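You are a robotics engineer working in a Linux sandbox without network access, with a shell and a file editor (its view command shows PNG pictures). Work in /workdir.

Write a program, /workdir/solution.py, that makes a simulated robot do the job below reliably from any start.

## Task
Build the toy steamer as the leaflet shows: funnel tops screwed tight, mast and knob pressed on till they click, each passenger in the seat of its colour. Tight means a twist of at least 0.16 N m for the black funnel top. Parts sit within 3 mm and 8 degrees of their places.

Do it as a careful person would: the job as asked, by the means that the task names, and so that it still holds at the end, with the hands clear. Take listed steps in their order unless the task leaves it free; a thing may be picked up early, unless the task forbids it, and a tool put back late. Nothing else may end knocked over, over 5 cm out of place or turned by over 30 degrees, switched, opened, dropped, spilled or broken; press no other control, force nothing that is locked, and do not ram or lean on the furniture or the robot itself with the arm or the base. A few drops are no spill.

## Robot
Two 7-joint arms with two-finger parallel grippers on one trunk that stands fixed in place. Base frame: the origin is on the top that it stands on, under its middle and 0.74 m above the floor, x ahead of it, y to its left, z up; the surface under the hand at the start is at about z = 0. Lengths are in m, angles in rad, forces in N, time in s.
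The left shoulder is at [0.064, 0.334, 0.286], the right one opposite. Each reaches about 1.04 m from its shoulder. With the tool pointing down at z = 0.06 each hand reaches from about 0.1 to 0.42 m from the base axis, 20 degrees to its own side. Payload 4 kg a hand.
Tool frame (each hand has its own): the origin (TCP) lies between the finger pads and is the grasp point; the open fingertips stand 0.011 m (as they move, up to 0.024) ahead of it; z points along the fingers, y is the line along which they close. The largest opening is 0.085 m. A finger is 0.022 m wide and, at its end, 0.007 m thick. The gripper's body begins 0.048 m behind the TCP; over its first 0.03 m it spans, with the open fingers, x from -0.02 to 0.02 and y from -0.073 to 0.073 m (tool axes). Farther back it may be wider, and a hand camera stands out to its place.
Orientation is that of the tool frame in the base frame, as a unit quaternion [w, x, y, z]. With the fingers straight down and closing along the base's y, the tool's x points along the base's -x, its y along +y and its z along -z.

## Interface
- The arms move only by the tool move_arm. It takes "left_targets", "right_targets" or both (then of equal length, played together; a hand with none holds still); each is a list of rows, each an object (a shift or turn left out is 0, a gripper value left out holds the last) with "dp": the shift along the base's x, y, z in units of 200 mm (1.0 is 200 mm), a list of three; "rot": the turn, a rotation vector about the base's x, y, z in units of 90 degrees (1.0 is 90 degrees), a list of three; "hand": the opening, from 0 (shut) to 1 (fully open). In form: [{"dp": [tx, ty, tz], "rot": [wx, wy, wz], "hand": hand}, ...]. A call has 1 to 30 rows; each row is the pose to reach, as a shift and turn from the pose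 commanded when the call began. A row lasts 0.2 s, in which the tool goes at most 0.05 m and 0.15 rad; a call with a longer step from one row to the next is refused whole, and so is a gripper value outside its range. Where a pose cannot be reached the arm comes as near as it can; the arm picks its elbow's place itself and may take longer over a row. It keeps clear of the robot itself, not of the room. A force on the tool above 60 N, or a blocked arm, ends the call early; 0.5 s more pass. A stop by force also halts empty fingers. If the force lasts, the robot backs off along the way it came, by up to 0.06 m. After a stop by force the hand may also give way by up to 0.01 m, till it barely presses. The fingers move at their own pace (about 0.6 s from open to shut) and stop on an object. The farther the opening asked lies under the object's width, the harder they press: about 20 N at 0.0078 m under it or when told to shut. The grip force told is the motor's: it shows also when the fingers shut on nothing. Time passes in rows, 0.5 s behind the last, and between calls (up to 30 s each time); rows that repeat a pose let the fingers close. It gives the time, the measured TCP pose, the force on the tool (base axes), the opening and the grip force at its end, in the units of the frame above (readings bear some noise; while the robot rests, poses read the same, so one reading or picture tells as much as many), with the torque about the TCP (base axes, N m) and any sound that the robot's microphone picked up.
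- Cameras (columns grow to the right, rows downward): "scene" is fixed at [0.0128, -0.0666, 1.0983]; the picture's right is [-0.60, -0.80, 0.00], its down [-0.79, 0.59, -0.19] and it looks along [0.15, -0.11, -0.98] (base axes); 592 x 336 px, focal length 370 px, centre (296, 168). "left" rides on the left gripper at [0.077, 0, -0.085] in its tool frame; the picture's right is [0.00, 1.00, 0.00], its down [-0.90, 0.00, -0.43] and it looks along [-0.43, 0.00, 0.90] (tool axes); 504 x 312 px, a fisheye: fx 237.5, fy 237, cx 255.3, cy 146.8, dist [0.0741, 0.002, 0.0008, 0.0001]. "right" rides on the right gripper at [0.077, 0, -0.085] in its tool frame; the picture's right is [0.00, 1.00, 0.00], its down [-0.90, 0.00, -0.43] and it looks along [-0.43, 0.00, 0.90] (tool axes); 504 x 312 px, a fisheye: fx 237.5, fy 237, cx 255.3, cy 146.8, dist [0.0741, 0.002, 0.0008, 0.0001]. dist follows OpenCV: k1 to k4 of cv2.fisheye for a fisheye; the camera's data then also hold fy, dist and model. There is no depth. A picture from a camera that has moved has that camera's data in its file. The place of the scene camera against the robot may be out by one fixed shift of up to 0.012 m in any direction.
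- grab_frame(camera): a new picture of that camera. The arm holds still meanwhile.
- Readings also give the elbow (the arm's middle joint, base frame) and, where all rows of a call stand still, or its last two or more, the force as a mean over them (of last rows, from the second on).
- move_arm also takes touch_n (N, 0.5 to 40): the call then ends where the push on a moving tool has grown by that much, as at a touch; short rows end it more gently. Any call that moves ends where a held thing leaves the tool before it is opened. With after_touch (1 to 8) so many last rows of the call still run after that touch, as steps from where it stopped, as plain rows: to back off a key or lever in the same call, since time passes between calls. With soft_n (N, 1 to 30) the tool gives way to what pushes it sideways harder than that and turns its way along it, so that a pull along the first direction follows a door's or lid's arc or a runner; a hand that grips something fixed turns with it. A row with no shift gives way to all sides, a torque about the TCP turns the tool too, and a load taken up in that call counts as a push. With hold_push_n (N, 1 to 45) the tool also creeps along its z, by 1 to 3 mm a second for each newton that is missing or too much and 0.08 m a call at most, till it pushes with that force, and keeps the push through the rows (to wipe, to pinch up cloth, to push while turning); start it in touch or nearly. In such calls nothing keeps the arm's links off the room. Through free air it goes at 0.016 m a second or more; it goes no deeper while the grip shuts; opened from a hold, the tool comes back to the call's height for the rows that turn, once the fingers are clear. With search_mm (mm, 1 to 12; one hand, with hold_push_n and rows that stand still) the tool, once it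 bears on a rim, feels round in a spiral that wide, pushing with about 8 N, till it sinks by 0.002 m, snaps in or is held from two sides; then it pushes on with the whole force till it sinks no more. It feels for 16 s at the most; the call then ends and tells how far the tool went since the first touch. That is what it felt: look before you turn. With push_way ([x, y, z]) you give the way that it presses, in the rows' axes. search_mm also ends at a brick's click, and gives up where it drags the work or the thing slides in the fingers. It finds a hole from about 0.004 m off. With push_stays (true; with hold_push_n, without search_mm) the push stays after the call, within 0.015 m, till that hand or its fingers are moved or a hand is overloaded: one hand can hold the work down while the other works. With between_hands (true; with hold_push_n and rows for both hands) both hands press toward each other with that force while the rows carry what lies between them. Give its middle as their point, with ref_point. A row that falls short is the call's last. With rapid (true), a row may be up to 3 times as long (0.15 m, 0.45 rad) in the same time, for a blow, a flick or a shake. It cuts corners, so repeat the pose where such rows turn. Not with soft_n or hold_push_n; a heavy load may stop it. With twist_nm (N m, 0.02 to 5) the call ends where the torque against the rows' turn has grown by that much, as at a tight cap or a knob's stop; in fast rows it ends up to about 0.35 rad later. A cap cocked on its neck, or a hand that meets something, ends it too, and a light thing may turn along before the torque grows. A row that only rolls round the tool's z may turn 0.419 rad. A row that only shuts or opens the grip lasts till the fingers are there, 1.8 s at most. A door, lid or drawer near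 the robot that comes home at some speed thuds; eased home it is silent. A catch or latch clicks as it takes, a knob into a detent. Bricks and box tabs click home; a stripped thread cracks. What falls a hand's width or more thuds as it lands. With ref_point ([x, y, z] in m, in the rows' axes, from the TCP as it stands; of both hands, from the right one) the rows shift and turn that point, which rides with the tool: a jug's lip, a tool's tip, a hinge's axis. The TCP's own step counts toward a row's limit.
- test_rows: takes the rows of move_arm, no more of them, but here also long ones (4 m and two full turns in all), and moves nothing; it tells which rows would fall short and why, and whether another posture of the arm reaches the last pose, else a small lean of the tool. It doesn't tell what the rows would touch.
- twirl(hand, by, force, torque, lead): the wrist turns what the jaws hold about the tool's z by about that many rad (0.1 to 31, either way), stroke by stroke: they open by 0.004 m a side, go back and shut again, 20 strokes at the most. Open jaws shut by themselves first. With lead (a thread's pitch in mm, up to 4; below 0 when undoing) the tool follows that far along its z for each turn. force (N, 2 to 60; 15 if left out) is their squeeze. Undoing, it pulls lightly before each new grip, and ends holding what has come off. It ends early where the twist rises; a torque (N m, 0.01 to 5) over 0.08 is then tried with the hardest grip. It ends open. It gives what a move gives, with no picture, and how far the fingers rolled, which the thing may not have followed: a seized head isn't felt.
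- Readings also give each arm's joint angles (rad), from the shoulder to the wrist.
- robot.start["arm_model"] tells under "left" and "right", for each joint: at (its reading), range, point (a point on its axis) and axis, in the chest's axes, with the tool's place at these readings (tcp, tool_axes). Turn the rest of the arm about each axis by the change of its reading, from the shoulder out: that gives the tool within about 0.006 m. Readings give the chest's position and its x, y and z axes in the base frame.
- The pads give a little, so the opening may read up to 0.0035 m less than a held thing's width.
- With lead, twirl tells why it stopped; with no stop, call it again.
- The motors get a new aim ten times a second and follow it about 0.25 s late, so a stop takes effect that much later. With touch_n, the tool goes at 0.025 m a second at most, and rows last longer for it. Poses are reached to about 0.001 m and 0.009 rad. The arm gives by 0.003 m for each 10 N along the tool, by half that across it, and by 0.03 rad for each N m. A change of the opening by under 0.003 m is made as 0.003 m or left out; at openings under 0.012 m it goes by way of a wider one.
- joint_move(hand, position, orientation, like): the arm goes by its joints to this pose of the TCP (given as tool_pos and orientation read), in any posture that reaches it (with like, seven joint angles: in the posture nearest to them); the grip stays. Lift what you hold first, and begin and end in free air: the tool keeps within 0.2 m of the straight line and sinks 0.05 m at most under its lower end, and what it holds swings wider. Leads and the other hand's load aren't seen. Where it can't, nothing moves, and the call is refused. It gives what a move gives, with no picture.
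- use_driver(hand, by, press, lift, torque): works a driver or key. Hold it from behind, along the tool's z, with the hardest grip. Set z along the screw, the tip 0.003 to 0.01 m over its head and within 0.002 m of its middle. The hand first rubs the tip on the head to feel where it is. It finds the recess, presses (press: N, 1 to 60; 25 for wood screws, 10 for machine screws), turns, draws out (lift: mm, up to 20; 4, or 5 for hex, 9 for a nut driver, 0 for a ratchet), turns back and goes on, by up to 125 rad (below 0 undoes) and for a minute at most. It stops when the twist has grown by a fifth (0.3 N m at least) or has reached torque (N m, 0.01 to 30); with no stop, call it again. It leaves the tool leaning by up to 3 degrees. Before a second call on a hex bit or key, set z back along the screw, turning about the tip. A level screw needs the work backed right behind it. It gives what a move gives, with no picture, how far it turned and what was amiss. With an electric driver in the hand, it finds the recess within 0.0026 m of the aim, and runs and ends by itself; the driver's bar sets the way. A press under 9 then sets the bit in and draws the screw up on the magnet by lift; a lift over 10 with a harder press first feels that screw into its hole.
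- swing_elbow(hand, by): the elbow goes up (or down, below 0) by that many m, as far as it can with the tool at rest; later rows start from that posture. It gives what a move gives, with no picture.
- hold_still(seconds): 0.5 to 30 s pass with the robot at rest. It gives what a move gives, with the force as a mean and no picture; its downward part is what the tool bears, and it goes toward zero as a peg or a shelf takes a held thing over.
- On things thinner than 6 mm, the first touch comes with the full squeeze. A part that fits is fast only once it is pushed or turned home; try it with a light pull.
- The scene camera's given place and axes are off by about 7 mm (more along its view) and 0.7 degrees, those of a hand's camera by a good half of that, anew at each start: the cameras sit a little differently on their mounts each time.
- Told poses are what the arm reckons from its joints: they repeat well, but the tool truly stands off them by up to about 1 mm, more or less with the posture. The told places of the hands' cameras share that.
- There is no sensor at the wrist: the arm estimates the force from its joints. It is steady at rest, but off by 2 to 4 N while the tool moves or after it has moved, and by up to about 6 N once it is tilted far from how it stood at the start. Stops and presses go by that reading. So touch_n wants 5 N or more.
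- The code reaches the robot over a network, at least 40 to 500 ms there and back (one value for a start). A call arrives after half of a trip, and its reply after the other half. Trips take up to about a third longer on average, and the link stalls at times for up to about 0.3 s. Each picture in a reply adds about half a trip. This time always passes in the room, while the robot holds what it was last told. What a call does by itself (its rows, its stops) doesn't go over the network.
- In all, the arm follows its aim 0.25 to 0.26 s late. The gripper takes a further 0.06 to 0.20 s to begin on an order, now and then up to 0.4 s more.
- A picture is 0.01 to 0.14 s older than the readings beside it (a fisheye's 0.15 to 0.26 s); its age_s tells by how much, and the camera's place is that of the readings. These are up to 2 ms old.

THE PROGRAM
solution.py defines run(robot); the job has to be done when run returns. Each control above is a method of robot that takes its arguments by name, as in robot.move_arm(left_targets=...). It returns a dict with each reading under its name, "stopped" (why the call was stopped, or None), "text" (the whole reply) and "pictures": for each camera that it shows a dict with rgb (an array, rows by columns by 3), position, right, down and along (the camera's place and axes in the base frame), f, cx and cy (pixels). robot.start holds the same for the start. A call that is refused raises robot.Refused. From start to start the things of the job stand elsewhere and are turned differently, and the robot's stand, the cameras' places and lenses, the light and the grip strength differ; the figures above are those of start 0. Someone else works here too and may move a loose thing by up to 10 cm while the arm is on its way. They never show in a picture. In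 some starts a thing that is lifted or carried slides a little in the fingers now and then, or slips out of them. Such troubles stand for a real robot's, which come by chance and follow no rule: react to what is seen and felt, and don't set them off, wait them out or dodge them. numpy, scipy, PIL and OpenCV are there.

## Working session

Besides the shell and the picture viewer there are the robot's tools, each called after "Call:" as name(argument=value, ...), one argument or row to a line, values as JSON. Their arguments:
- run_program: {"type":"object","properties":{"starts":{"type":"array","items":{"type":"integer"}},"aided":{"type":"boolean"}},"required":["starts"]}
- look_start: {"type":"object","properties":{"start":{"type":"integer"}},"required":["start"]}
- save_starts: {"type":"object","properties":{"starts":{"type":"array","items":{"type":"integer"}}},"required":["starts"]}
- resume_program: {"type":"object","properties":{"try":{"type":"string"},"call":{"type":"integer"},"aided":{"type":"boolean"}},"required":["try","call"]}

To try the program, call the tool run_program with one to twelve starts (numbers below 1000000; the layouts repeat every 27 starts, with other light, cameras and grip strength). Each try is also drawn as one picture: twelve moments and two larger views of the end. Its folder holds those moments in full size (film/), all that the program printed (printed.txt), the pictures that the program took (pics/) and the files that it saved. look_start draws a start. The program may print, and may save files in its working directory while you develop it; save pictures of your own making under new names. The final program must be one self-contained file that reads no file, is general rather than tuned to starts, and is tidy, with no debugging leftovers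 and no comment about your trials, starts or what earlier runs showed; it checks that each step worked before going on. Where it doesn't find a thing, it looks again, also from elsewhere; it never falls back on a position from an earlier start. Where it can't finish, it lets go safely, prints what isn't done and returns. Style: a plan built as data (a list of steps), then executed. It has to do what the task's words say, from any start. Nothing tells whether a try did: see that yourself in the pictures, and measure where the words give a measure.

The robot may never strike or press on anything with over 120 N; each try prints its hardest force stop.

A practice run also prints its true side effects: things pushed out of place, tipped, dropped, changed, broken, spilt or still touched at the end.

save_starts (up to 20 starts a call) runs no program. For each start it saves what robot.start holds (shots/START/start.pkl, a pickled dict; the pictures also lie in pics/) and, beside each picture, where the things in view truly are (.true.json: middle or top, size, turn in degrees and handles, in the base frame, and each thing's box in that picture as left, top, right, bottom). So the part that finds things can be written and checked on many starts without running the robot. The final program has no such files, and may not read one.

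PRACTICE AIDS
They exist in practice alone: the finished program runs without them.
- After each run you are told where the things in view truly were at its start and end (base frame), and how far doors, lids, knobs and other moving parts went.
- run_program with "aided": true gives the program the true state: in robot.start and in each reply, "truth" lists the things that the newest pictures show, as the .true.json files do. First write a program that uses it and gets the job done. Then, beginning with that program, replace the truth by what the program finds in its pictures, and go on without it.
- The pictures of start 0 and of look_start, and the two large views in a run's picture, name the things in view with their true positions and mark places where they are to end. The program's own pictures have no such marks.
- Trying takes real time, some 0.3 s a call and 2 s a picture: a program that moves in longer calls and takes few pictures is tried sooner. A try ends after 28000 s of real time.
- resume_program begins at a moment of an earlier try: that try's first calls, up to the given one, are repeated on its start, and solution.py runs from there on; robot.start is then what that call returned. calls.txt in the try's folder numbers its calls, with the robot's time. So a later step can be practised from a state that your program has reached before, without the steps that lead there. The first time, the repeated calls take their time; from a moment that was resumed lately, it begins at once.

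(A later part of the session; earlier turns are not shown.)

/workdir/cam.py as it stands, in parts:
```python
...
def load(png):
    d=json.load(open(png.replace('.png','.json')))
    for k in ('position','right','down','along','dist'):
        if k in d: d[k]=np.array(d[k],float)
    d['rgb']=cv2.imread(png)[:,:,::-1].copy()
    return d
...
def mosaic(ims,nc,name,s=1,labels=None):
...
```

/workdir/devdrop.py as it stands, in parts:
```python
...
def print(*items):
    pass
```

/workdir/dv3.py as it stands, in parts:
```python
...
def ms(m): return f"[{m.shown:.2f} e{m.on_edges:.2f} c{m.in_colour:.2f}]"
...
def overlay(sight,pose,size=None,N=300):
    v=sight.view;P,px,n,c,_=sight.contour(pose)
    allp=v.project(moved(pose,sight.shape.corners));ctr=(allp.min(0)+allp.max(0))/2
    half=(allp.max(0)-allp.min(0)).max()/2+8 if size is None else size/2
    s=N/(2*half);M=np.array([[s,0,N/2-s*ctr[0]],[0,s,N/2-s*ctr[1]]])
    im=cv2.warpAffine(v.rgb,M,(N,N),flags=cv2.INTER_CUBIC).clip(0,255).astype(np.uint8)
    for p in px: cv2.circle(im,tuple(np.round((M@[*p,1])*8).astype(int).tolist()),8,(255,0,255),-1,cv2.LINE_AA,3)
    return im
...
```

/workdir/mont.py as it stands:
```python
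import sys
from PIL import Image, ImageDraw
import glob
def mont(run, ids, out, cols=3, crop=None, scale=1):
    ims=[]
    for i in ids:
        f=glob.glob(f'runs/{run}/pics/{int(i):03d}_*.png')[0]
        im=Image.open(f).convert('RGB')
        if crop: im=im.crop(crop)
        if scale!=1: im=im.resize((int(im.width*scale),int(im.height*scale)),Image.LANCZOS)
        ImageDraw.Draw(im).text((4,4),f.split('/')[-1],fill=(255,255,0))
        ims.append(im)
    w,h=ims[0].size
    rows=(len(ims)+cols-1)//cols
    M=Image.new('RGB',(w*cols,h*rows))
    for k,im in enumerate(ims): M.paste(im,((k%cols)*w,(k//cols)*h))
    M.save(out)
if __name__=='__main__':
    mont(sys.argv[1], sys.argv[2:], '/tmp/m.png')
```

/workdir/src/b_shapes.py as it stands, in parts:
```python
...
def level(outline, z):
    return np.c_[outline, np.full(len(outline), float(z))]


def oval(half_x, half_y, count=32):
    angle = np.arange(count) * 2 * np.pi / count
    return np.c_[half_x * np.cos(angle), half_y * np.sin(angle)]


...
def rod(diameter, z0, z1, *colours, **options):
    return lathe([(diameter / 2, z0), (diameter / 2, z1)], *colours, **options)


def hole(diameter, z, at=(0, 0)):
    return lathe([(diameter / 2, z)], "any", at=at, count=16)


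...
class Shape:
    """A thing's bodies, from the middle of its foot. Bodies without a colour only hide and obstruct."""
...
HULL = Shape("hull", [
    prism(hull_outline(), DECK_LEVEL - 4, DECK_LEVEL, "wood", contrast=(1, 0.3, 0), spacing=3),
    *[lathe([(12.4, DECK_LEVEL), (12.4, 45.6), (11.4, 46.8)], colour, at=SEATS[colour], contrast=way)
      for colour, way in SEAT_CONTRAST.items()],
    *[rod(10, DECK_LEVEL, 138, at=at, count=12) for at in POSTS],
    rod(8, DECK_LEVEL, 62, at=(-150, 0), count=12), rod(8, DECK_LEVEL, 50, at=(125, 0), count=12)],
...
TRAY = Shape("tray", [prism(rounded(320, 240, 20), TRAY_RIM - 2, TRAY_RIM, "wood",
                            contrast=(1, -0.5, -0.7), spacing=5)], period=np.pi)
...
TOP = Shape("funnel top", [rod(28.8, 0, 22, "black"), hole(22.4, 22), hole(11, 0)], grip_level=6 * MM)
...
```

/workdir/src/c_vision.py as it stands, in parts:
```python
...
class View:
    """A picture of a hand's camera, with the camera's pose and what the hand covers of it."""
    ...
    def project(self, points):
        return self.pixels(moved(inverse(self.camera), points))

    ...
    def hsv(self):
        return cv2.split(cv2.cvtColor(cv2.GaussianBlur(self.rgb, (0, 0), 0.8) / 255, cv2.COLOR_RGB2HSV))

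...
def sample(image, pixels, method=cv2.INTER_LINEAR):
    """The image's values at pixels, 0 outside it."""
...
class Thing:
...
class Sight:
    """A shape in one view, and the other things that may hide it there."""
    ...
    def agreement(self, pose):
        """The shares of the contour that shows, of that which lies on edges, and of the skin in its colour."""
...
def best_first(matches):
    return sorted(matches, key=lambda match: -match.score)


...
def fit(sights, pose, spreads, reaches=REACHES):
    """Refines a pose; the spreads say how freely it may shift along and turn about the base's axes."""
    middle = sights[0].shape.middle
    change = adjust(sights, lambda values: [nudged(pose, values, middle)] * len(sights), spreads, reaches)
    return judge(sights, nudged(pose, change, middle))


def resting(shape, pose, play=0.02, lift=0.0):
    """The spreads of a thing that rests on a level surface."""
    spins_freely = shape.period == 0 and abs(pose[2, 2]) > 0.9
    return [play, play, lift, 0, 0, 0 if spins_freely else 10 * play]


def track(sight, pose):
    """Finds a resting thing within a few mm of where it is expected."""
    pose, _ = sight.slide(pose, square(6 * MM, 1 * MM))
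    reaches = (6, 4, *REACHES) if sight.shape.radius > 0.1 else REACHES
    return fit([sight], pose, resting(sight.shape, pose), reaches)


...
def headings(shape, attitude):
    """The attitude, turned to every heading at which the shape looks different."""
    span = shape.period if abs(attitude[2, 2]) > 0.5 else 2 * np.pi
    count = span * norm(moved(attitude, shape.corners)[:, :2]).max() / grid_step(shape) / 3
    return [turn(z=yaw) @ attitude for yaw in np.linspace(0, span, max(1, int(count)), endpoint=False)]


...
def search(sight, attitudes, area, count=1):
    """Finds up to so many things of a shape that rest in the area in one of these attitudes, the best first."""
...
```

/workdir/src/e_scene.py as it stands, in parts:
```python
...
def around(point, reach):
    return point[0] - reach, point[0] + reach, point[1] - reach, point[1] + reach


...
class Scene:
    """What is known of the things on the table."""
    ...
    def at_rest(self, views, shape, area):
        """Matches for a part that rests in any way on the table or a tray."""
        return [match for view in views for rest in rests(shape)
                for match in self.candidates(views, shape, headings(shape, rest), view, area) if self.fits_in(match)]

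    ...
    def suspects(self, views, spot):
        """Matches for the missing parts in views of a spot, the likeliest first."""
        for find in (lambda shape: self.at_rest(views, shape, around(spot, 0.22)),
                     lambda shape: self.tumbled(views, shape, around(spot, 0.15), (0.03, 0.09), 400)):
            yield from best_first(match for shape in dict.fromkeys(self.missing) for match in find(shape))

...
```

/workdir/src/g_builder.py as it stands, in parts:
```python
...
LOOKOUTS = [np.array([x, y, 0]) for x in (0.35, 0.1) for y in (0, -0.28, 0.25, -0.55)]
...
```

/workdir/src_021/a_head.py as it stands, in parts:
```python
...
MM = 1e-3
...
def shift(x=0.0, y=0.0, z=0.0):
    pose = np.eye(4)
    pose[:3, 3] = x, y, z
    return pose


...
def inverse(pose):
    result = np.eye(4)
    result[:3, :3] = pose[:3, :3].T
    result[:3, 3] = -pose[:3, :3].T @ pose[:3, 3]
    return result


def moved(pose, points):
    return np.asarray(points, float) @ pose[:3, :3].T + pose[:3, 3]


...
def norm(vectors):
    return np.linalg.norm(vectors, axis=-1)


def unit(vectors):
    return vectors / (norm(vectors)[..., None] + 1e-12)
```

```bash
cd /workdir && cat src/d_arm.py src/f_grips.py | head -420
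```

```text
# ---------------------------------------------------------------- arms

UPPER_ARM, FOREARM, HAND_LENGTH = 0.4208, 0.3143, 0.3095
JOINT_LIMITS = np.array([2.9, 2.1, 2.9, 2.51, 2.9, 1.95, 2.9])
MOST_ROWS = 30
GIVE = 0.3 * MM
RELEASE_GAP = 4 * MM


class Trouble(Exception):
    """An attempt did not go as planned."""


class Lost(Trouble):
    """A part went missing near a place."""

    def __init__(self, message, place):
        super().__init__(message)
        self.place = place


def pointing(yaw, lean=0.0):
    """The tool pointing down with its camera toward yaw, and leaning over to the camera's side by lean."""
    return turn(z=yaw) @ turn(y=lean) @ turn(x=np.pi)


def viewpoint(target, distance, yaw, lean):
    """The tool's pose at which its camera sees the target from that far, a little above the picture's middle."""
    camera = pointing(yaw, lean) @ CAMERA_MOUNT
    ray = camera[:3, :3] @ [0, -np.sin(8 * DEG), np.cos(8 * DEG)]
    return shift(*(target - distance * ray - camera[:3, 3])) @ pointing(yaw, lean)


class Arm:
    """One arm. It takes and gives poses as its own camera sees them, which is a little off its readings."""

    def __init__(self, robot, side):
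        self.robot, self.side = robot, side
        model = robot.start["arm_model"][side]
        self.shoulder = np.array(robot.start["chest position"]) + [*model["point"][0][:2], 0]
        self.senses = np.where(np.arange(7) % 2, 1, np.sign(model["axis"][0][2]))
        self.correction = np.eye(4)
        self.bias = np.zeros(3)
        self.held = None
        self.fastened = False
        self.note(robot.start)
        self.aim = self.measured

    def note(self, reply):
        w, x, y, z = reply[f"{self.side}_orientation"]
        self.measured = shift(*reply[f"{self.side}_tool_pos"])
        self.measured[:3, :3] = Rotation.from_quat([x, y, z, w]).as_matrix()
        self.opening = reply[f"{self.side}_grip_width"]
        self.joints = np.array(reply[f"{self.side}_joint angles"])
        self.fastened |= any(sound in str(reply.get("heard")) for sound in ("snap", "click"))
        return reply

    def check_grip(self):
        if self.held and self.opening < self.held.width - 7 * MM:
            name, self.held = self.held.shape.name, None
            raise Lost(f"the {name} slipped out of the fingers", self.tool[:3, 3])

    @property
    def cloud(self):
        """Points all over the hand and what it holds, in the tool frame."""
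        hand = hand_shape(self.opening).cloud
        return np.vstack([hand, moved(self.held.pose, self.held.shape.cloud)]) if self.held else hand

    @property
    def rest(self):
        """Where the hand waits, out of the other arm's way."""
        side = np.sign(self.shoulder[1])
        return shift(self.shoulder[0] + 0.23, self.shoulder[1] + 0.27 * side, 0.3) @ pointing(50 * DEG * side)

    @cached_property
    def stations(self):
        """Postures all round the shoulder, by which the hand can make a detour."""
        places = product(np.arange(-160, 161, 20) * DEG, (0.15, 0.22, 0.32), (0, 25 * DEG))
        postures = [self.posture(shift(*self.shoulder[:2]) @ turn(z=side) @ shift(radius, 0, 0.3) @ pointing(0, lean))
                    for side, radius, lean in places]
        return [posture for posture in postures if posture is not None]

    @property
    def tool(self):
        return shift(*self.bias) @ self.aim

    def posture(self, tool):
        """The joint angles that put the tool there with the elbow up, or None."""
        wrist = tool[:3, 3] - HAND_LENGTH * tool[:3, 2] - self.shoulder
        span = norm(wrist)
        if not 0.2 < span < UPPER_ARM + FOREARM - 0.015 or norm(wrist[:2]) < 0.12:
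            return None
        swing = np.arctan2(wrist[1], wrist[0])
        bend = np.arccos((span ** 2 - UPPER_ARM ** 2 - FOREARM ** 2) / (2 * UPPER_ARM * FOREARM))
        tilt = np.arccos(wrist[2] / span) - np.arcsin(FOREARM * np.sin(bend) / span)
        hand = (inverse(turn(z=swing) @ turn(y=tilt + bend)) @ tool)[:3, :3]
        joints = np.array([swing, tilt, 0, bend, -np.arctan2(hand[1, 2], hand[0, 2]), np.arccos(hand[2, 2]),
                           wrapped(np.pi - np.arctan2(hand[2, 1], -hand[2, 0]))])
        return joints * self.senses if (np.abs(joints) < JOINT_LIMITS).all() and joints[5] > 0.1 else None

    def tool_at(self, joints):
        q = joints * self.senses
        return (shift(*self.shoulder) @ turn(z=q[0]) @ turn(y=q[1]) @ shift(z=UPPER_ARM) @ turn(z=-q[2])
                @ turn(y=q[3]) @ shift(z=FOREARM) @ turn(z=-q[4]) @ turn(y=q[5]) @ shift(z=HAND_LENGTH)
                @ turn(z=np.pi - q[6]))

    def play(self, ways, spins, opening=None, **options):
        """Plays rows of shifts and turns from the present aim, and keeps track of where the aim ends up."""
        rows = [{"dp": (way / 0.2).tolist(), "rot": (spin / (np.pi / 2)).tolist()} for way, spin in zip(ways, spins)]
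        if opening is not None:
            rows[0]["hand"] = float(np.clip(opening / MAX_OPENING, 0, 1))
        reply = self.note(self.robot.move_arm(**{f"{self.side}_targets": rows}, **options))
        start, goal = self.aim, nudged(self.aim, np.r_[ways[-1], spins[-1]])
        if reply["stopped"] and not spins[-1].any():
            line = unit(ways[-1])
            goal = shift(*line * (line @ (self.measured - start)[:3, 3])) @ start
        return reply, self.arrive(goal, 4 * MM + GIVE * options.get("touch_n", 0))

    def arrive(self, goal, tolerance):
        """Takes the goal as the aim if the tool is there, else the place where it comes to rest; tells which."""
        arrived = norm((self.measured - goal)[:3, 3]) < tolerance and norm(rotation_between(goal, self.measured)) < 0.03
        if not arrived:
            self.note(self.robot.hold_still(seconds=1.0))
        self.aim = goal if arrived else self.measured
        self.check_grip()
        return arrived

    def move(self, target, step=0.04, tries=2):
        """Goes to a pose in a straight line through free air. A first try may only take the load off the arm."""
        way, spin = (target - self.tool)[:3, 3], rotation_between(self.tool, target)
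        count = int(max(1, np.ceil(norm(way) / step), np.ceil(norm(spin) / 0.13)))
        if count >= MOST_ROWS:
            self.move(nudged(self.tool, np.r_[way, spin] / 2), step)
            return self.move(target, step)
        shares = np.r_[np.arange(1, count + 1) / count, 1][:, None]
        reply, arrived = self.play(shares * way, shares * spin)
        if reply["stopped"] or not arrived and tries == 1:
            raise Trouble(f"the {self.side} arm did not get there ({reply['stopped'] or 'out of reach'})")
        if not arrived:
            self.move(target, step, tries - 1)

    def rise(self, height, step=0.012):
        self.move(raised(self.tool, height), step)

    def probe(self, way, length, force, step=4 * MM):
        """Goes that far along a way, or till it touches something with that force; tells how far it got."""
        start = self.tool[:3, 3]
        count = min(MOST_ROWS, max(1, int(np.ceil(length / step))))
        self.play(np.outer(np.arange(1, count + 1) / count, length * way), np.zeros((count, 3)), touch_n=force)
        return (self.tool[:3, 3] - start) @ way

    def lower(self, depth, force, step=4 * MM):
        return self.probe(-UP, depth, force, step)

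    def feel_down(self, force):
        """Feels round on a rim for the way in, and takes the push off again if it finds none."""
        still = {f"{self.side}_targets": [{"dp": [0, 0, 0]}] * 3}
        if not self.note(self.robot.move_arm(**still, hold_push_n=force, search_mm=3, push_way=[0, 0, -1]))["stopped"]:
            self.play(np.outer([0.5, 1, 1], 2 * force * GIVE * UP), np.zeros((3, 3)))
        self.aim = self.measured
        self.check_grip()

    def twirl(self, angle, torque, lead):
        """Screws in what lies between the jaws; tells whether the twist rose to the torque. The jaws end open."""
        reply = self.note(self.robot.twirl(hand=self.side, by=angle, force=20, torque=torque, lead=lead / MM))
        self.aim, self.held = self.measured, None
        dbg("twirl", reply["stopped"], reply.get("fingers rolled"), reply.get("strokes"), self.tool[:3, 3] * 1000, reply[f"{self.side}_wrist_torque"])  #DBG
        return "twist" in str(reply["stopped"])

    def swing(self, target, joints, splits=2):
        """Goes to a pose by the joints and ends near these angles; a way too wide for one go is split."""
        goal = shift(*-self.bias) @ target
        x, y, z, w = Rotation.from_matrix(goal[:3, :3]).as_quat().tolist()
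        try:
            reply = self.note(self.robot.joint_move(hand=self.side, position=goal[:3, 3].tolist(),
                                                    orientation=[w, x, y, z], like=joints.tolist()))
        except self.robot.Refused as refusal:
            if not splits:
                raise Trouble(f"the {self.side} arm refused to go there ({refusal})")
            halfway = (self.joints + joints) / 2
            self.swing(self.tool_at(halfway), halfway, splits - 1)
            return self.swing(target, joints, splits - 1)
        if not self.arrive(goal, 6 * MM) or reply["stopped"]:
            raise Trouble(f"the {self.side} arm did not get there ({reply['stopped']})")

    def set_opening(self, opening):
        self.play(np.zeros((1, 3)), np.zeros((1, 3)), opening)

    def release(self):
        width, self.held = self.held.width, None
        self.set_opening(width + 2 * RELEASE_GAP)

    def look(self, settle=True):
        if settle:
            self.note(self.robot.hold_still(seconds=0.5))
            self.check_grip()
        picture = self.robot.grab_frame(camera=self.side)["pictures"][self.side]
        view = View(picture, self.opening, self.correction, self.held)
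        self.bias = (view.tool - self.measured)[:3, 3]
        return view


# ---------------------------------------------------------------- choosing ways

CRUISE_LEVEL = 0.26
SAG = 0.02


def way_across(arm, target, obstacles, lowest):
    """The lowest safe way for the hand: a pose over the start, postures to pass, and a pose over the target."""
    cloud = arm.cloud

    def room(joints):
        return obstacles.room(moved(raised(arm.tool_at(joints), -SAG), cloud))

    def clear(first, last, margin):
        count = 2 + int(np.abs(last - first) @ [0.5, 0.5, 0.3, 0.3, 0.2, 0.3, 0.1] / 0.02)
        return all(room(joints) > margin for joints in np.linspace(first, last, count))

    def ends(height):
        start, goal = (raised(pose, max(0, height - pose[2, 3])) for pose in (arm.tool, target))
        return start, arm.posture(start) if start[2, 3] > arm.tool[2, 3] + MM else arm.joints, arm.posture(goal), goal

    for height in np.arange(max(lowest, min(arm.tool[2, 3], target[2, 3], CRUISE_LEVEL)), CRUISE_LEVEL + 0.1, 0.02):
        start, first, last, goal = ends(height)
        if first is not None and last is not None and clear(first, last, 0.6 * ROOM):
            return start, [], goal
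    start, first, last, goal = ends(CRUISE_LEVEL)
    if first is None or last is None:
        return None
    margin = min(0.6 * ROOM, room(first) - MM, room(last) - MM)
    unvisited = sorted((joints for joints in arm.stations if room(joints) >= ROOM),
                       key=lambda joints: norm(joints - first) + norm(joints - last))
    ways = [[first]]
    for way in ways:
        if clear(way[-1], last, margin):
            return start, way[1:], goal
        reached = [clear(way[-1], joints, margin if len(way) == 1 else 0.6 * ROOM) for joints in unvisited]
        ways += [way + [joints] for joints, free in zip(unvisited, reached) if free]
        unvisited = [joints for joints, free in zip(unvisited, reached) if not free]
    return None


# ---------------------------------------------------------------- choosing grips

LEANS = np.array([0, 5, -5, 10, -10, 20, -20, 30, -30, 40, -40, 50, -50]) * DEG
FINGER_GAPS = (12 * MM, 5 * MM)
LET_FALL = 3 * MM
RUN_UP, PUSH_LENGTHS = 17 * MM, (0.04, 0.08, 0.12, 0.16)


@dataclass
class Grip:
    """How an arm takes a thing, which may count as spun about its axis, and where that hold lets it put it."""
    arm: Arm
    spin: np.ndarray
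    hold: np.ndarray
    opening: float
    goal: np.ndarray
    cost: float


def pinch(shape, point, attitude):
    """The tool's pose in a part's frame when the pads close on it to both sides of a point."""
    return shift(*point) @ attitude @ shift(z=PAD_DEPTH - fingertip(Thing(shape, inverse(attitude)).width))


def hold_on(shape, lean, level, yaw=0.0, aside=0.0):
    """A hold on an upright part, with the fingertips at a level."""
    height = level + PAD_DEPTH * np.cos(lean) + PAD_HALF_WIDTH * abs(np.sin(lean))
    return pinch(shape, (aside, 0, height), pointing(yaw, lean))


def closing_ways(shape):
    """The yaws at which the fingers can close on a part: across it, and lengthwise if it is short."""
    return [0.0, np.pi / 2] if shape.period and shape.radius < 35 * MM else [0.0]


def sound(shape, hold):
    """Whether a hold has the pads on the part's widest zone and the rest of the hand clear of the part."""
    widest = shape.corners[norm(shape.corners[:, :2]) > shape.radius - (2 * MM if shape.period else 0.7 * MM), 2]
    waist = moved(inverse(hold), np.outer(np.linspace(widest.min() + MM, widest.max() - MM, 20), UP))
    opening = narrow_opening(shape, hold)
    on_pad = np.minimum(PAD_HALF_WIDTH - np.abs(waist[:, 0]), fingertip(opening - 2 * FINGER_GAPS[-1]) - waist[:, 2])
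    hand = moved(hold, hand_shape(opening).cloud)
    bodies = [solid for solid in shape.solids if not solid.flat]
    return on_pad.max() > 4 * MM and not any(solid.holds(hand, 3 * MM).any() for solid in bodies)


def spare_holds(shape, level):
    """Holds that get a part out of a tight spot, though they may not do for mounting it."""
    asides = (0, 0.03, -0.03) if shape.radius > 50 * MM else (0,)
    high = shape.height - 10 * MM
    levels = [level, high] if high > level and sound(shape, hold_on(shape, 0, high)) else [level]
    return [hold_on(shape, lean, height, yaw, aside)
            for height, yaw, aside, lean in product(levels, closing_ways(shape), asides, LEANS[[0, 3, 4, 7, 8]])]


@lru_cache(maxsize=None)
def tilting_holds(shape):
    """Holds from all round a part, some of which let it be given a quarter turn."""
    ways = [turn(z=yaw) for yaw in closing_ways(shape)] + [turn(x=np.pi / 2)] * int(shape.height < 60 * MM)
    offsets = np.array([0, 1, -1]) * min(5 * MM, max(2 * shape.radius, shape.height) / 7)
    holds = [pinch(shape, shape.middle + moved(way, (aside, 0, up)), way @ pointing(0, lean * DEG))
             for way, lean, aside, up in product(ways, np.arange(-180, 180, 15), offsets, offsets)]
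    return [hold for hold in holds if sound(shape, hold)]


def narrow_opening(shape, hold):
    return Thing(shape, inverse(hold)).width + 2 * FINGER_GAPS[-1]


def symmetries(shape):
    return [turn(z=angle) for angle in np.arange(0, 2 * np.pi - 0.01, shape.period or 15 * DEG)]


def strain(arm, tool, opening, obstacles, shunned=(), least_room=2.5 * MM):
    """How awkward and how cramped a pose of the tool is; inf where the arm can't go there and straight up."""
    if tool[2, 2] > -0.4 or (hand_shape(opening).corners @ tool[2, :3]).min() < -tool[2, 3]:
        return np.inf
    postures = [arm.posture(raised(tool, share * (CRUISE_LEVEL - tool[2, 3]))) for share in (0, 0.5, 1)]
    if any(posture is None for posture in postures):
        return np.inf
    room = obstacles.room(moved(tool, hand_shape(opening).cloud))
    if room < least_room:
        return np.inf
    near_limits = (ramp(np.abs(postures), JOINT_LIMITS - 0.15, JOINT_LIMITS) ** 2).sum(1).max()
    failed = sum(norm(rotation_between(tool, old)) < 25 * DEG and norm((tool - old)[:3, 3]) < 0.05 for old in shunned)
    return (6 * (1 - room / ROOM) ** 2 + (np.arccos(np.clip(-tool[2, 2], -1, 1)) / (30 * DEG)) ** 2
            + 0.05 * postures[0][6] ** 2 + np.ptp(postures, axis=0)[4] ** 2 + near_limits + failed)


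def usable(arm, shape, poses, holds, obstacles):
    """Those of the holds in which the arm can have a part at one of the poses."""
    spun = [pose @ spin for pose in poses for spin in symmetries(shape)]
    for hold in holds:
        opening = narrow_opening(shape, hold)
        if any(np.isfinite(strain(arm, pose @ hold, opening, obstacles)) for pose in spun):
            yield hold


def blocked(tool, point, obstacles):
    """Whether something stands between the hand's camera and a point."""
    return obstacles.room(np.linspace(point, moved(tool, CAMERA_MOUNT[:3, 3]), 30)) < 5 * MM


def best_grip(arm, thing, holds, goals, hover, scene, shunned):
    """The easiest of these holds by which the arm can take the thing and put it at one of the goals, or None.

    The camera should see the thing while it hovers over the goal.
    """
    shape, before, after = thing.shape, scene.obstacles(), scene.obstacles(without=thing)
    spins, best = symmetries(shape), None
    for hold in holds:
        width = Thing(shape, inverse(hold)).width
        takes = [(strain(arm, thing.pose @ spin @ hold, opening, before, shunned), spin, opening)
                 for spin in spins for opening in (min(MAX_OPENING, width + 2 * gap) for gap in FINGER_GAPS)]
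        if min(cost for cost, _, _ in takes) >= (best.cost if best else np.inf):
            continue
        puts = [(strain(arm, goal @ hold, width + 2 * RELEASE_GAP, after, shunned)
                 + 2 * blocked(raised(goal @ hold, hover), goal[:3, 3] + (shape.height + hover) * UP, after), goal)
                for goal in (goal @ spin for goal in goals for spin in spins)]
        for (take, spin, opening), (put, goal) in product(takes, puts):
            turned_round = shape.period and goal[:3, 0] @ (thing.pose @ spin)[:3, 0] < -0.5
            cost = take + put + 4 * turned_round
            if cost < (best.cost if best else np.inf):
                best = Grip(arm, spin, hold, opening, goal, cost)
    return best


def stopovers(arms, thing, scene):
    """Lists of poses at which to let a thing go on its way: upright ones, then ones that it can be stood up from."""
    shape, (upright, *others) = thing.shape, rests(thing.shape)
    between_arms, along_hull = np.array([0.42, scene.hull.position[1] / 2, 0]), turn(z=heading(scene.hull.pose))
    if thing.upright:
        for spot in islice(scene.free_spots(between_arms), 4):
            yield scene.resting_at(spot, shape, [along_hull])
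        return
    obstacles, spots = scene.obstacles(thing), list(islice(scene.free_spots(between_arms, thing), 6))

    def poses_at(spot, rest):
        return scene.resting_at(spot, shape, headings(shape, rest), thing)

    def holds_for(arm, poses, holds):
        return list(usable(arm, shape, poses, holds, obstacles))

    goals = [[raised(pose, LET_FALL) for pose in poses_at(spot, upright)] for spot in spots]
    yield from goals
    for rest in others[bool(shape.period):]:
        for index, spot in enumerate(spots):
            turning = {arm: holds_for(arm, goals[index], tilting_holds(shape)) for arm in arms}
            goals[index] = [raised(pose, LET_FALL) for pose in poses_at(spot, rest)
                            if any(holds_for(arm, [raised(pose, -MM)], turning[arm]) for arm in arms)]
            yield goals[index]


def push_ways(thing, scene):
    """The headings and lengths by which a thing can be slid, each with how bad a place it ends in; the best first."""
    obstacles, ways = scene.obstacles(without=thing), []
    points = moved(raised(thing.pose, 3 * MM), thing.shape.cloud)
    tightest = min(0, obstacles.room(points)) - 2 * MM
    angles = np.arange(0, 360, 15) * DEG
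    for angle in np.r_[angles, angles + heading(scene.hull.pose)]:
        way = turn(z=angle)[:3, 0]
        for length in PUSH_LENGTHS:
            if any(obstacles.room(points + (length - back) * way) < tightest for back in (0.03, 0.02, 0.01, 0)):
                break
            rooms = [obstacles.room(points + length * way + off) for off in square(0.015, 0.015)]
            drawback = 20 * (1 - np.mean(rooms) / ROOM) + length / 0.04 + thing.on_edge * np.ptp(points @ way) / MM
            ways.append((drawback, angle, length))
    return sorted(ways)


def best_push(arms, thing, scene, shunned):
    """An arm, its pose, a way and a length for a push with shut fingers that frees a thing or tips it over; or None."""
    before, after = scene.obstacles(), scene.obstacles(without=thing)
    points = moved(thing.pose, thing.shape.cloud)
    low, high = points[:, 2].min(), points[:, 2].max()
    levels = [high - 7 * MM] if thing.on_edge else [low + 2 * MM, min(low + 11 * MM, high - 3 * MM)]
    styles = list(product(arms, levels, (0, 7 * MM, -7 * MM), np.arange(4) * 90 * DEG, LEANS[[0, 5, 6]]))
```

```bash
cd /workdir && cp -r src src_022
cat > fin.py <<'EOF'
exec(open('/workdir/dv3.py').read())
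import json
class Fin:
    def __init__(s,run):
        s.dir=f'/workdir/runs/{run}'
        s.ids={int(f.split('/')[-1].split('_')[0]):f for f in glob.glob(s.dir+'/pics/*.png') if not f.split('/')[-1].startswith('000_')}
        s.order=sorted(s.ids); s.corr={}
    def side(s,i): return s.ids[i].split('_')[-1][:-4]
    def view(s,i,opening=0.085,held=None):
        p=json.load(open(s.ids[i][:-4]+'.json'));p['rgb']=cv2.imread(s.ids[i])[:,:,::-1].copy()
        return View(p,opening,s.corr.get(s.side(i),np.eye(4)),held)
    def calibrate(s):
        L=[i for i in s.order if s.side(i)=='left'];R=[i for i in s.order if s.side(i)=='right']
        v=s.view(L[0]);hull=search(Sight(v,HULL),headings(HULL,np.eye(4)),around(LOOKOUTS[0],0.25))[0].thing.pose
        s.corr['left'],hull=calibrate([s.view(i) for i in L[1:7]],hull)
        s.corr['right'],hull=calibrate([s.view(i) for i in R[:6]],hull)
        s.hull=hull
EOF
cat > t36.py <<'EOF'
exec(open('/workdir/fin.py').read())
F=Fin('022_start89');F.calibrate();print(F.hull[:3,3],{k:v[:3,3]*1000 for k,v in F.corr.items()})
S=Scene([(0.064,0.334),(0.064,-0.334)],[TOP]);S.hull=Thing(HULL,F.hull);S.trays=[Thing(TRAY,shift(0.34,-0.495))]
far=[F.view(i) for i in (440,443)];near=[F.view(i) for i in (448,453,458,463)]
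for m in S.suspects(far,np.array([.45,-.495,0])):
    print(m.thing.middle*1000,m.thing.pose[2,2],ms(m));sus=m.thing;break
lv=S.at_rest(near,TOP,around(sus.middle,0.04))
for m in best_first(lv): print(m.thing.middle*1000,m.thing.pose[2,2],ms(m),m.score)
up=[m for m in best_first(lv) if m.thing.pose[2,2]>.9][0];dn=[m for m in best_first(lv) if m.thing.pose[2,2]<-.9][0]
ims=[overlay(Sight(v,TOP),m.thing.pose) for m in (up,dn) for v in near]
ims+=[overlay(Sight(v,TOP),shift(0,0,0)@up.thing.pose) for v in near][:0]
mosaic(ims,4,'/workdir/v/a.png',1)
for m in (up,dn): print([np.round(Sight(v,TOP).agreement(m.thing.pose),2) for v in near])
EOF
python t36.py
```

```text
[ 0.31 -0.17  0.  ] {'left': array([ 2.3 , -0.07, -3.42]), 'right': array([ 4.86, -2.61, -5.02])}
[ 468.8  -447.68   16.  ] 1.0 [1.00 e0.83 c1.00]
[ 468.2  -446.66   16.  ] 1.0 [1.00 e0.66 c0.94] 1.2217204938925907
[ 468.2  -446.66   16.  ] 1.0 [1.00 e0.66 c0.94] 1.2217204938925907
[ 468.21 -446.66   16.  ] 1.0 [1.00 e0.65 c0.94] 1.2172174803228868
[ 468.21 -446.64   16.  ] 1.0 [1.00 e0.65 c0.94] 1.2164848505185066
[ 468.23 -446.66   16.  ] 1.0 [1.00 e0.65 c0.94] 1.2143861809937004
[ 468.21 -446.64   16.  ] 1.0 [1.00 e0.65 c0.94] 1.2136737031396998
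[ 468.31 -446.63   16.  ] -1.0 [1.00 e0.65 c0.94] 1.2105682421787594
[ 468.3  -446.62   16.  ] -1.0 [1.00 e0.65 c0.94] 1.2105404601840437
[ 468.3  -446.62   16.  ] -1.0 [1.00 e0.65 c0.94] 1.209929189686536
[ 468.28 -446.64   16.  ] -1.0 [1.00 e0.65 c0.94] 1.208890251575137
[ 468.28 -446.64   16.  ] -1.0 [1.00 e0.65 c0.94] 1.2082339249947487
[ 468.29 -446.64   16.  ] -1.0 [1.00 e0.64 c0.94] 1.2061254902782559
[array([1.  , 0.65, 0.99]), array([1.  , 0.67, 0.92]), array([1.  , 0.69, 0.97]), array([1.  , 0.61, 0.9 ])]
[array([1.  , 0.65, 0.98]), array([1.  , 0.63, 0.92]), array([1.  , 0.7 , 0.96]), array([1.  , 0.61, 0.89])]
```

View /workdir/v/a.png

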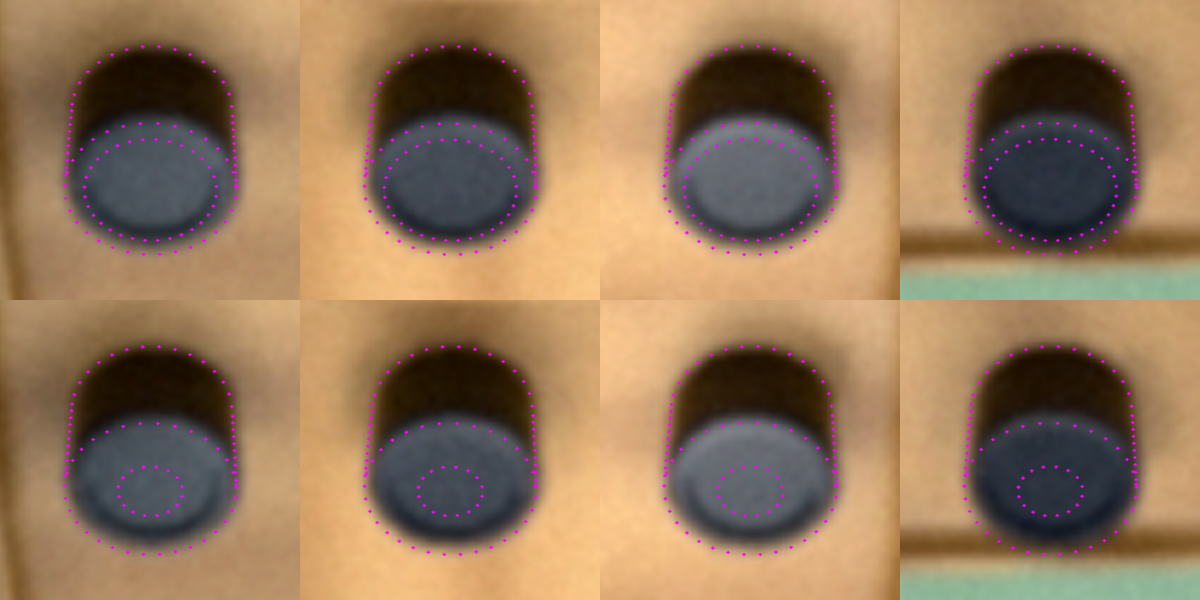

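```bash
cd /workdir && cat > t37.py <<'EOF'
exec(open('/workdir/fin.py').read())
# fit top dims with several views
def shape_of(r,h,ri,ch=0):
    return Shape('t',[rod(2*r,0,h,'black'),hole(2*ri,h)])
import itertools
out=[]
for run,dy in (('022_start89',0),('022_start60',0),('022_start66',0),('022_start72',-.05),('022_start85',0),('022_start98',0)):
    F=Fin(run);F.calibrate()
    R=[i for i in F.order if F.side(i)=='right']
    pose=shift(0.452,-0.495+dy,0.005)
    vs=[]
    for i in R:
        v=F.view(i)
        d=norm((v.camera-pose)[:3,3])
        if d<0.27 and i<440:
            m=track(Sight(v,TOP),pose)
            if m.good and m.shown>.9 and norm(m.thing.position-pose[:3,3])<.003: vs.append((i,v,m,d))
    print(run,[(i,round(d,2),ms(m)) for i,v,m,d in vs])
    S=[v for _,v,_,_ in vs]
    res=[]
    for r,h,ri in itertools.product((14.0,14.4,14.8),(19,20,21,22),(10.4,11.2,12)):
        sh=shape_of(r,h,ri)
        res.append((np.mean([fit([Sight(v,sh)],m.thing.pose,resting(sh,pose)).on_edges for _,v,m,_ in vs]),r,h,ri))
    print(np.round(sorted(res)[::-1][:4],2).tolist(), [round(x[0],2) for x in res if x[1:]==(14.4,22,11.2)])
    i,v,m,d=min(vs,key=lambda e:e[3]); out.append(overlay(Sight(v,TOP),m.thing.pose))
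mosaic(out,3,'/workdir/v/a.png',1)
EOF
python t37.py
```

```text
022_start89 [(254, np.float64(0.23), '[1.00 e0.66 c0.89]'), (399, np.float64(0.22), '[1.00 e0.69 c1.00]'), (403, np.float64(0.15), '[1.00 e0.90 c1.00]'), (407, np.float64(0.12), '[1.00 e0.91 c1.00]'), (431, np.float64(0.23), '[1.00 e0.83 c0.98]')]
[[0.84, 14.8, 21.0, 11.2], [0.84, 14.8, 20.0, 11.2], [0.83, 14.8, 19.0, 10.4], [0.83, 14.8, 20.0, 10.4]] [np.float64(0.8)]
022_start60 [(293, np.float64(0.23), '[1.00 e0.74 c1.00]'), (297, np.float64(0.2), '[1.00 e0.53 c0.80]'), (435, np.float64(0.21), '[1.00 e0.93 c1.00]'), (439, np.float64(0.14), '[1.00 e0.95 c1.00]')]
[[0.8, 14.8, 22.0, 11.2], [0.8, 14.8, 20.0, 11.2], [0.8, 14.8, 21.0, 11.2], [0.8, 14.8, 20.0, 10.4]] [np.float64(0.79)]
022_start66 [(239, np.float64(0.23), '[1.00 e0.71 c0.99]'), (382, np.float64(0.21), '[1.00 e0.97 c1.00]'), (386, np.float64(0.14), '[1.00 e0.96 c1.00]'), (390, np.float64(0.11), '[1.00 e0.83 c1.00]'), (415, np.float64(0.22), '[1.00 e0.93 c1.00]'), (419, np.float64(0.16), '[1.00 e0.89 c1.00]'), (423, np.float64(0.14), '[1.00 e0.54 c1.00]')]
[[0.84, 14.8, 21.0, 11.2], [0.83, 14.4, 22.0, 11.2], [0.83, 14.8, 22.0, 11.2], [0.8, 14.8, 20.0, 10.4]] [np.float64(0.83)]
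022_start72 [(287, np.float64(0.22), '[1.00 e0.75 c0.92]'), (429, np.float64(0.21), '[1.00 e0.89 c1.00]'), (433, np.float64(0.14), '[1.00 e0.88 c1.00]'), (437, np.float64(0.11), '[1.00 e0.86 c1.00]')]
[[0.9, 14.8, 21.0, 11.2], [0.9, 14.8, 22.0, 11.2], [0.86, 14.8, 21.0, 10.4], [0.85, 14.8, 20.0, 10.4]] [np.float64(0.85)]
022_start85 [(240, np.float64(0.23), '[1.00 e0.69 c0.97]'), (384, np.float64(0.21), '[1.00 e0.96 c1.00]'), (388, np.float64(0.14), '[1.00 e0.90 c1.00]'), (392, np.float64(0.12), '[1.00 e0.83 c1.00]'), (417, np.float64(0.22), '[1.00 e0.91 c1.00]'), (421, np.float64(0.16), '[1.00 e0.86 c0.99]'), (425, np.float64(0.14), '[1.00 e0.67 c1.00]')]
[[0.83, 14.8, 22.0, 11.2], [0.83, 14.8, 21.0, 11.2], [0.82, 14.4, 22.0, 11.2], [0.81, 14.8, 20.0, 10.4]] [np.float64(0.82)]
022_start98 [(240, np.float64(0.23), '[1.00 e0.63 c0.96]'), (393, np.float64(0.21), '[1.00 e0.94 c1.00]'), (398, np.float64(0.15), '[1.00 e0.94 c1.00]'), (402, np.float64(0.12), '[1.00 e0.90 c1.00]'), (426, np.float64(0.23), '[1.00 e0.82 c0.97]'), (430, np.float64(0.16), '[1.00 e0.82 c1.00]'), (434, np.float64(0.14), '[1.00 e0.57 c1.00]')]
[[0.8, 14.4, 22.0, 11.2], [0.8, 14.4, 21.0, 11.2], [0.77, 14.8, 19.0, 10.4], [0.77, 14.8, 21.0, 11.2]] [np.float64(0.8)]
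```

View /workdir/v/a.png

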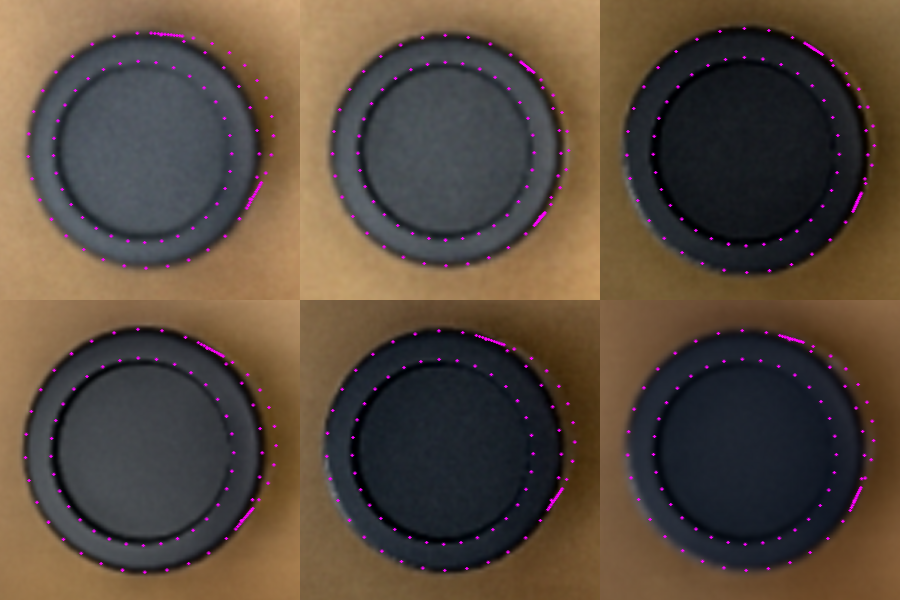

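```bash
cd /workdir && grep -n "suspect funnel top" -A1 runs/0{18,19,20,21}_*/dbg.txt | cut -c1-220 | head -60
```

```text
runs/021_start39/dbg.txt:319: 484 suspect funnel top [ 370.16 -459.3    16.  ] 0.00 [1.00 e0.78 c0.97]
runs/021_start39/dbg.txt-320- 484 cross right 0.22 0 [ 0.37 -0.5   0.17]
--
runs/021_start43/dbg.txt:320: 520 suspect funnel top [ 416.66 -359.63   14.4 ] 90.00 [1.00 e0.75 c1.00]
runs/021_start43/dbg.txt-321- 520 cross right 0.22 0 [ 0.42 -0.4   0.17]
```

```bash
cd /workdir && sed -n 319,330p runs/021_start39/dbg.txt | cut -c1-200; sed -n 320,345p runs/021_start43/dbg.txt | cut -c1-200
cat > t38.py <<'EOF'
exec(open('/workdir/fin.py').read())
def ends(v,pose):
    out=[]
    for z,n in ((0,-1),(22,1)):
        eye=moved(inverse(pose),v.camera[:3,3])
        c=unit(eye-[0,0,z*MM])[2]*n
        if c>0.3:
            a,b=(sample(v.hsv[2],v.project(moved(pose,level(oval(r,r,16),z)*MM))).mean()*255 for r in (2.5,8.5))
            out.append(('foot' if n<0 else 'head',round(float(c),2),round(float(a)),round(float(b))))
    return out
F=Fin('022_start89');F.calibrate()
S=Scene([(0.064,0.334),(0.064,-0.334)],[TOP]);S.hull=Thing(HULL,F.hull);S.trays=[Thing(TRAY,shift(0.34,-0.495))]
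ims=[]
for i,o in ((440,.085),(443,.085),(448,.085),(453,.085),(458,.085),(463,.085),(468,.053),(472,.053),(494,.053),(498,.053),(521,.053),(525,.053),(582,.053),(586,.053),(643,.053),(703,.085),(708,.053)):
    v=F.view(i,o)
    ray=v.camera[:3,:3]@[0,0,1];p=v.camera[:3,3]-ray*v.camera[2,3]/ray[2]
    ms_=best_first(S.at_rest([v],TOP,around(p,0.12)))
    if ms_:
        m=ms_[0];print(i,m.thing.middle*1000,round(m.thing.pose[2,2],1),ms(m),ends(v,m.thing.pose));ims.append(overlay(Sight(v,TOP),m.thing.pose,N=200))
    else: print(i,'none')
for run,i0 in (('021_start39',484),('021_start43',520)):
    R=Run(run);ids=[i for i in R.frames if i>i0][:4]
    vs=[R.view(i) for i in ids]
    p=np.array([.37,-.459,0]) if i0==484 else np.array([.416,-.36,0])
    m=best_first(S.at_rest(vs,TOP,around(p,0.04)))[0]
    print(run,m.thing.middle*1000,round(m.thing.pose[2,2],1),ms(m),[ends(v,m.thing.pose) for v in vs]);ims+=[overlay(Sight(v,TOP),m.thing.pose,N=200) for v in vs]
mosaic(ims,6,'/workdir/v/a.png',1)
EOF
python t38.py
```

```text
 484 suspect funnel top [ 370.16 -459.3    16.  ] 0.00 [1.00 e0.78 c0.97]
 484 cross right 0.22 0 [ 0.37 -0.5   0.17]
 488 cross right 0.17 0 [ 0.41 -0.46  0.17]
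 493 cross right 0.17 0 [ 0.37 -0.42  0.17]
 498 cross right 0.17 0 [ 0.33 -0.46  0.17]
 503 identify [ 368.91 -459.44   16.  ] 0.00 [1.00 e0.81 c0.96]
 503 seen funnel top [ 368.91 -459.44   16.  ] 0.00 [1.00 e0.81 c0.96] True
 503 grip right [ 368.91 -459.44   35.3 ] yaw -30.00 lean -0.00 open 52.80 cost 0.00
 503 grip right [ 299.02 -162.4   154.3 ] yaw 29.89 lean -0.00 open 52.80 cost 0.00
 503 cross right 0.15 0 [ 0.37 -0.46  0.13]
 507 look funnel top [-0.13 -0.47  0.  ] [1.00 e0.94 c1.00]
 511 look funnel top [-0.14 -0.18  0.  ] [1.00 e0.93 c0.99]
 520 suspect funnel top [ 416.66 -359.63   14.4 ] 90.00 [1.00 e0.75 c1.00]
 520 cross right 0.22 0 [ 0.42 -0.4   0.17]
 524 cross right 0.17 0 [ 0.46 -0.36  0.17]
 529 cross right 0.17 0 [ 0.42 -0.32  0.17]
 534 cross right 0.17 0 [ 0.38 -0.36  0.17]
 539 identify [ 416.68 -360.27   14.4 ] 90.00 [1.00 e0.80 c0.94]
 539 seen funnel top [ 416.68 -360.27   14.4 ] 90.00 [1.00 e0.80 c0.94] True
 539 grip right [ 417.07 -343.93   30.75] yaw 88.61 lean 45.00 open 52.80 cost 4.92
 539 grip right [ 428.18 -168.56   30.35] yaw 120.00 lean -45.00 open 52.80 cost 4.92
 539 cross right 0.14 0 [ 0.42 -0.34  0.14]
 543 look funnel top [0.17 0.3  0.  ] [1.00 e0.83 c1.00]
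 547 look funnel top [ 0.06 -0.58  0.  ] [1.00 e0.77 c1.00]
 547 follow yellow passenger [2.64 2.43 0.  ] [1.00 e0.55 c0.86]
 550 shut 29.60 [-0.36  0.1  -0.48]
 551 gripped [-0.03 -0.08  0.26] [0.91 e0.89 c1.00]
 552 cross right 0.20 0 [ 0.43 -0.17  0.2 ]
 557 in hand [-0.02 -0.   -0.04] [0.91 e0.78 c1.00]
 561 grip right [ 420.  -154.4   30.3] yaw 30.00 lean -0.00 open 52.80 cost 0.00
 561 grip right [ 300.25 -162.33  154.3 ] yaw 29.28 lean -0.00 open 52.80 cost 0.00
 561 cross right 0.09 0 [ 0.42 -0.15  0.13]
 566 look funnel top [0.14 0.5  0.  ] [1.00 e0.95 c1.00]
 570 look funnel top [0.3  0.13 0.  ] [1.00 e0.83 c1.00]
 573 shut 29.60 [ 0.13  0.24 -0.06]
 574 gripped [ 0.   -0.12 -0.04] [0.71 e0.62 c1.00]
 575 cross right 0.06 0 [ 0.3  -0.16  0.22]
 578 hull [-0.1   0.25  0.  ] 0.03 [0.84 e0.96 c0.75]
440 [ 469.04 -448.55   16.  ] 1.0 [1.00 e0.79 c1.00] [('head', 0.98, 108, 108)]
443 [ 468.98 -447.52   16.  ] 1.0 [1.00 e0.84 c1.00] [('head', 1.0, 96, 95)]
448 [ 467.72 -447.65   16.  ] -1.0 [1.00 e0.76 c1.00] [('foot', 0.77, 97, 86)]
453 [ 469.34 -447.28   16.  ] -1.0 [1.00 e0.80 c0.97] [('foot', 0.77, 85, 78)]
458 [ 468.6  -445.96   16.  ] -1.0 [1.00 e0.76 c0.98] [('foot', 0.77, 110, 100)]
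463 [ 467.6  -446.07   16.  ] -1.0 [1.00 e0.70 c0.90] [('foot', 0.77, 63, 55)]
468 none
472 [ 464.79 -447.28   16.  ] -1.0 [1.00 e0.67 c0.97] []
494 none
498 [415.77 -79.38  14.4 ] 0.0 [1.00 e0.89 c1.00] [('foot', 0.75, 1, 17)]
521 [420.88 -74.14  11.  ] -1.0 [1.00 e0.94 c0.89] [('foot', 0.92, 4, 105)]
525 [420.18 -74.41  11.  ] -1.0 [1.00 e0.91 c0.55] [('foot', 0.84, 3, 80)]
582 [ 200.48 -114.64   11.  ] -1.0 [1.00 e0.90 c0.58] [('foot', 0.92, 8, 85)]
586 [ 200.35 -114.68   11.  ] -1.0 [1.00 e0.88 c1.00] [('foot', 0.85, 1, 46)]
643 [ 199.98 -115.04   11.  ] -1.0 [1.00 e0.91 c0.72] [('foot', 0.93, 9, 93)]
703 [ 200.28 -115.28   11.  ] -1.0 [1.00 e0.94 c0.74] [('foot', 0.93, 10, 96)]
708 [ 200.25 -115.35   11.  ] -1.0 [1.00 e0.90 c0.59] [('foot', 0.85, 3, 69)]
021_start39 [ 368.91 -459.43   16.  ] 1.0 [1.00 e0.81 c0.96] [[('head', 0.78, 72, 62)], [('head', 0.78, 69, 60)], [('head', 0.78, 98, 86)], [('head', 0.78, 51, 44)]]
021_start43 [ 416.68 -360.26   14.4 ] 0.0 [1.00 e0.80 c0.94] [[('foot', 0.6, 2, 33)], [], [('head', 0.61, 28, 26)], []]
```

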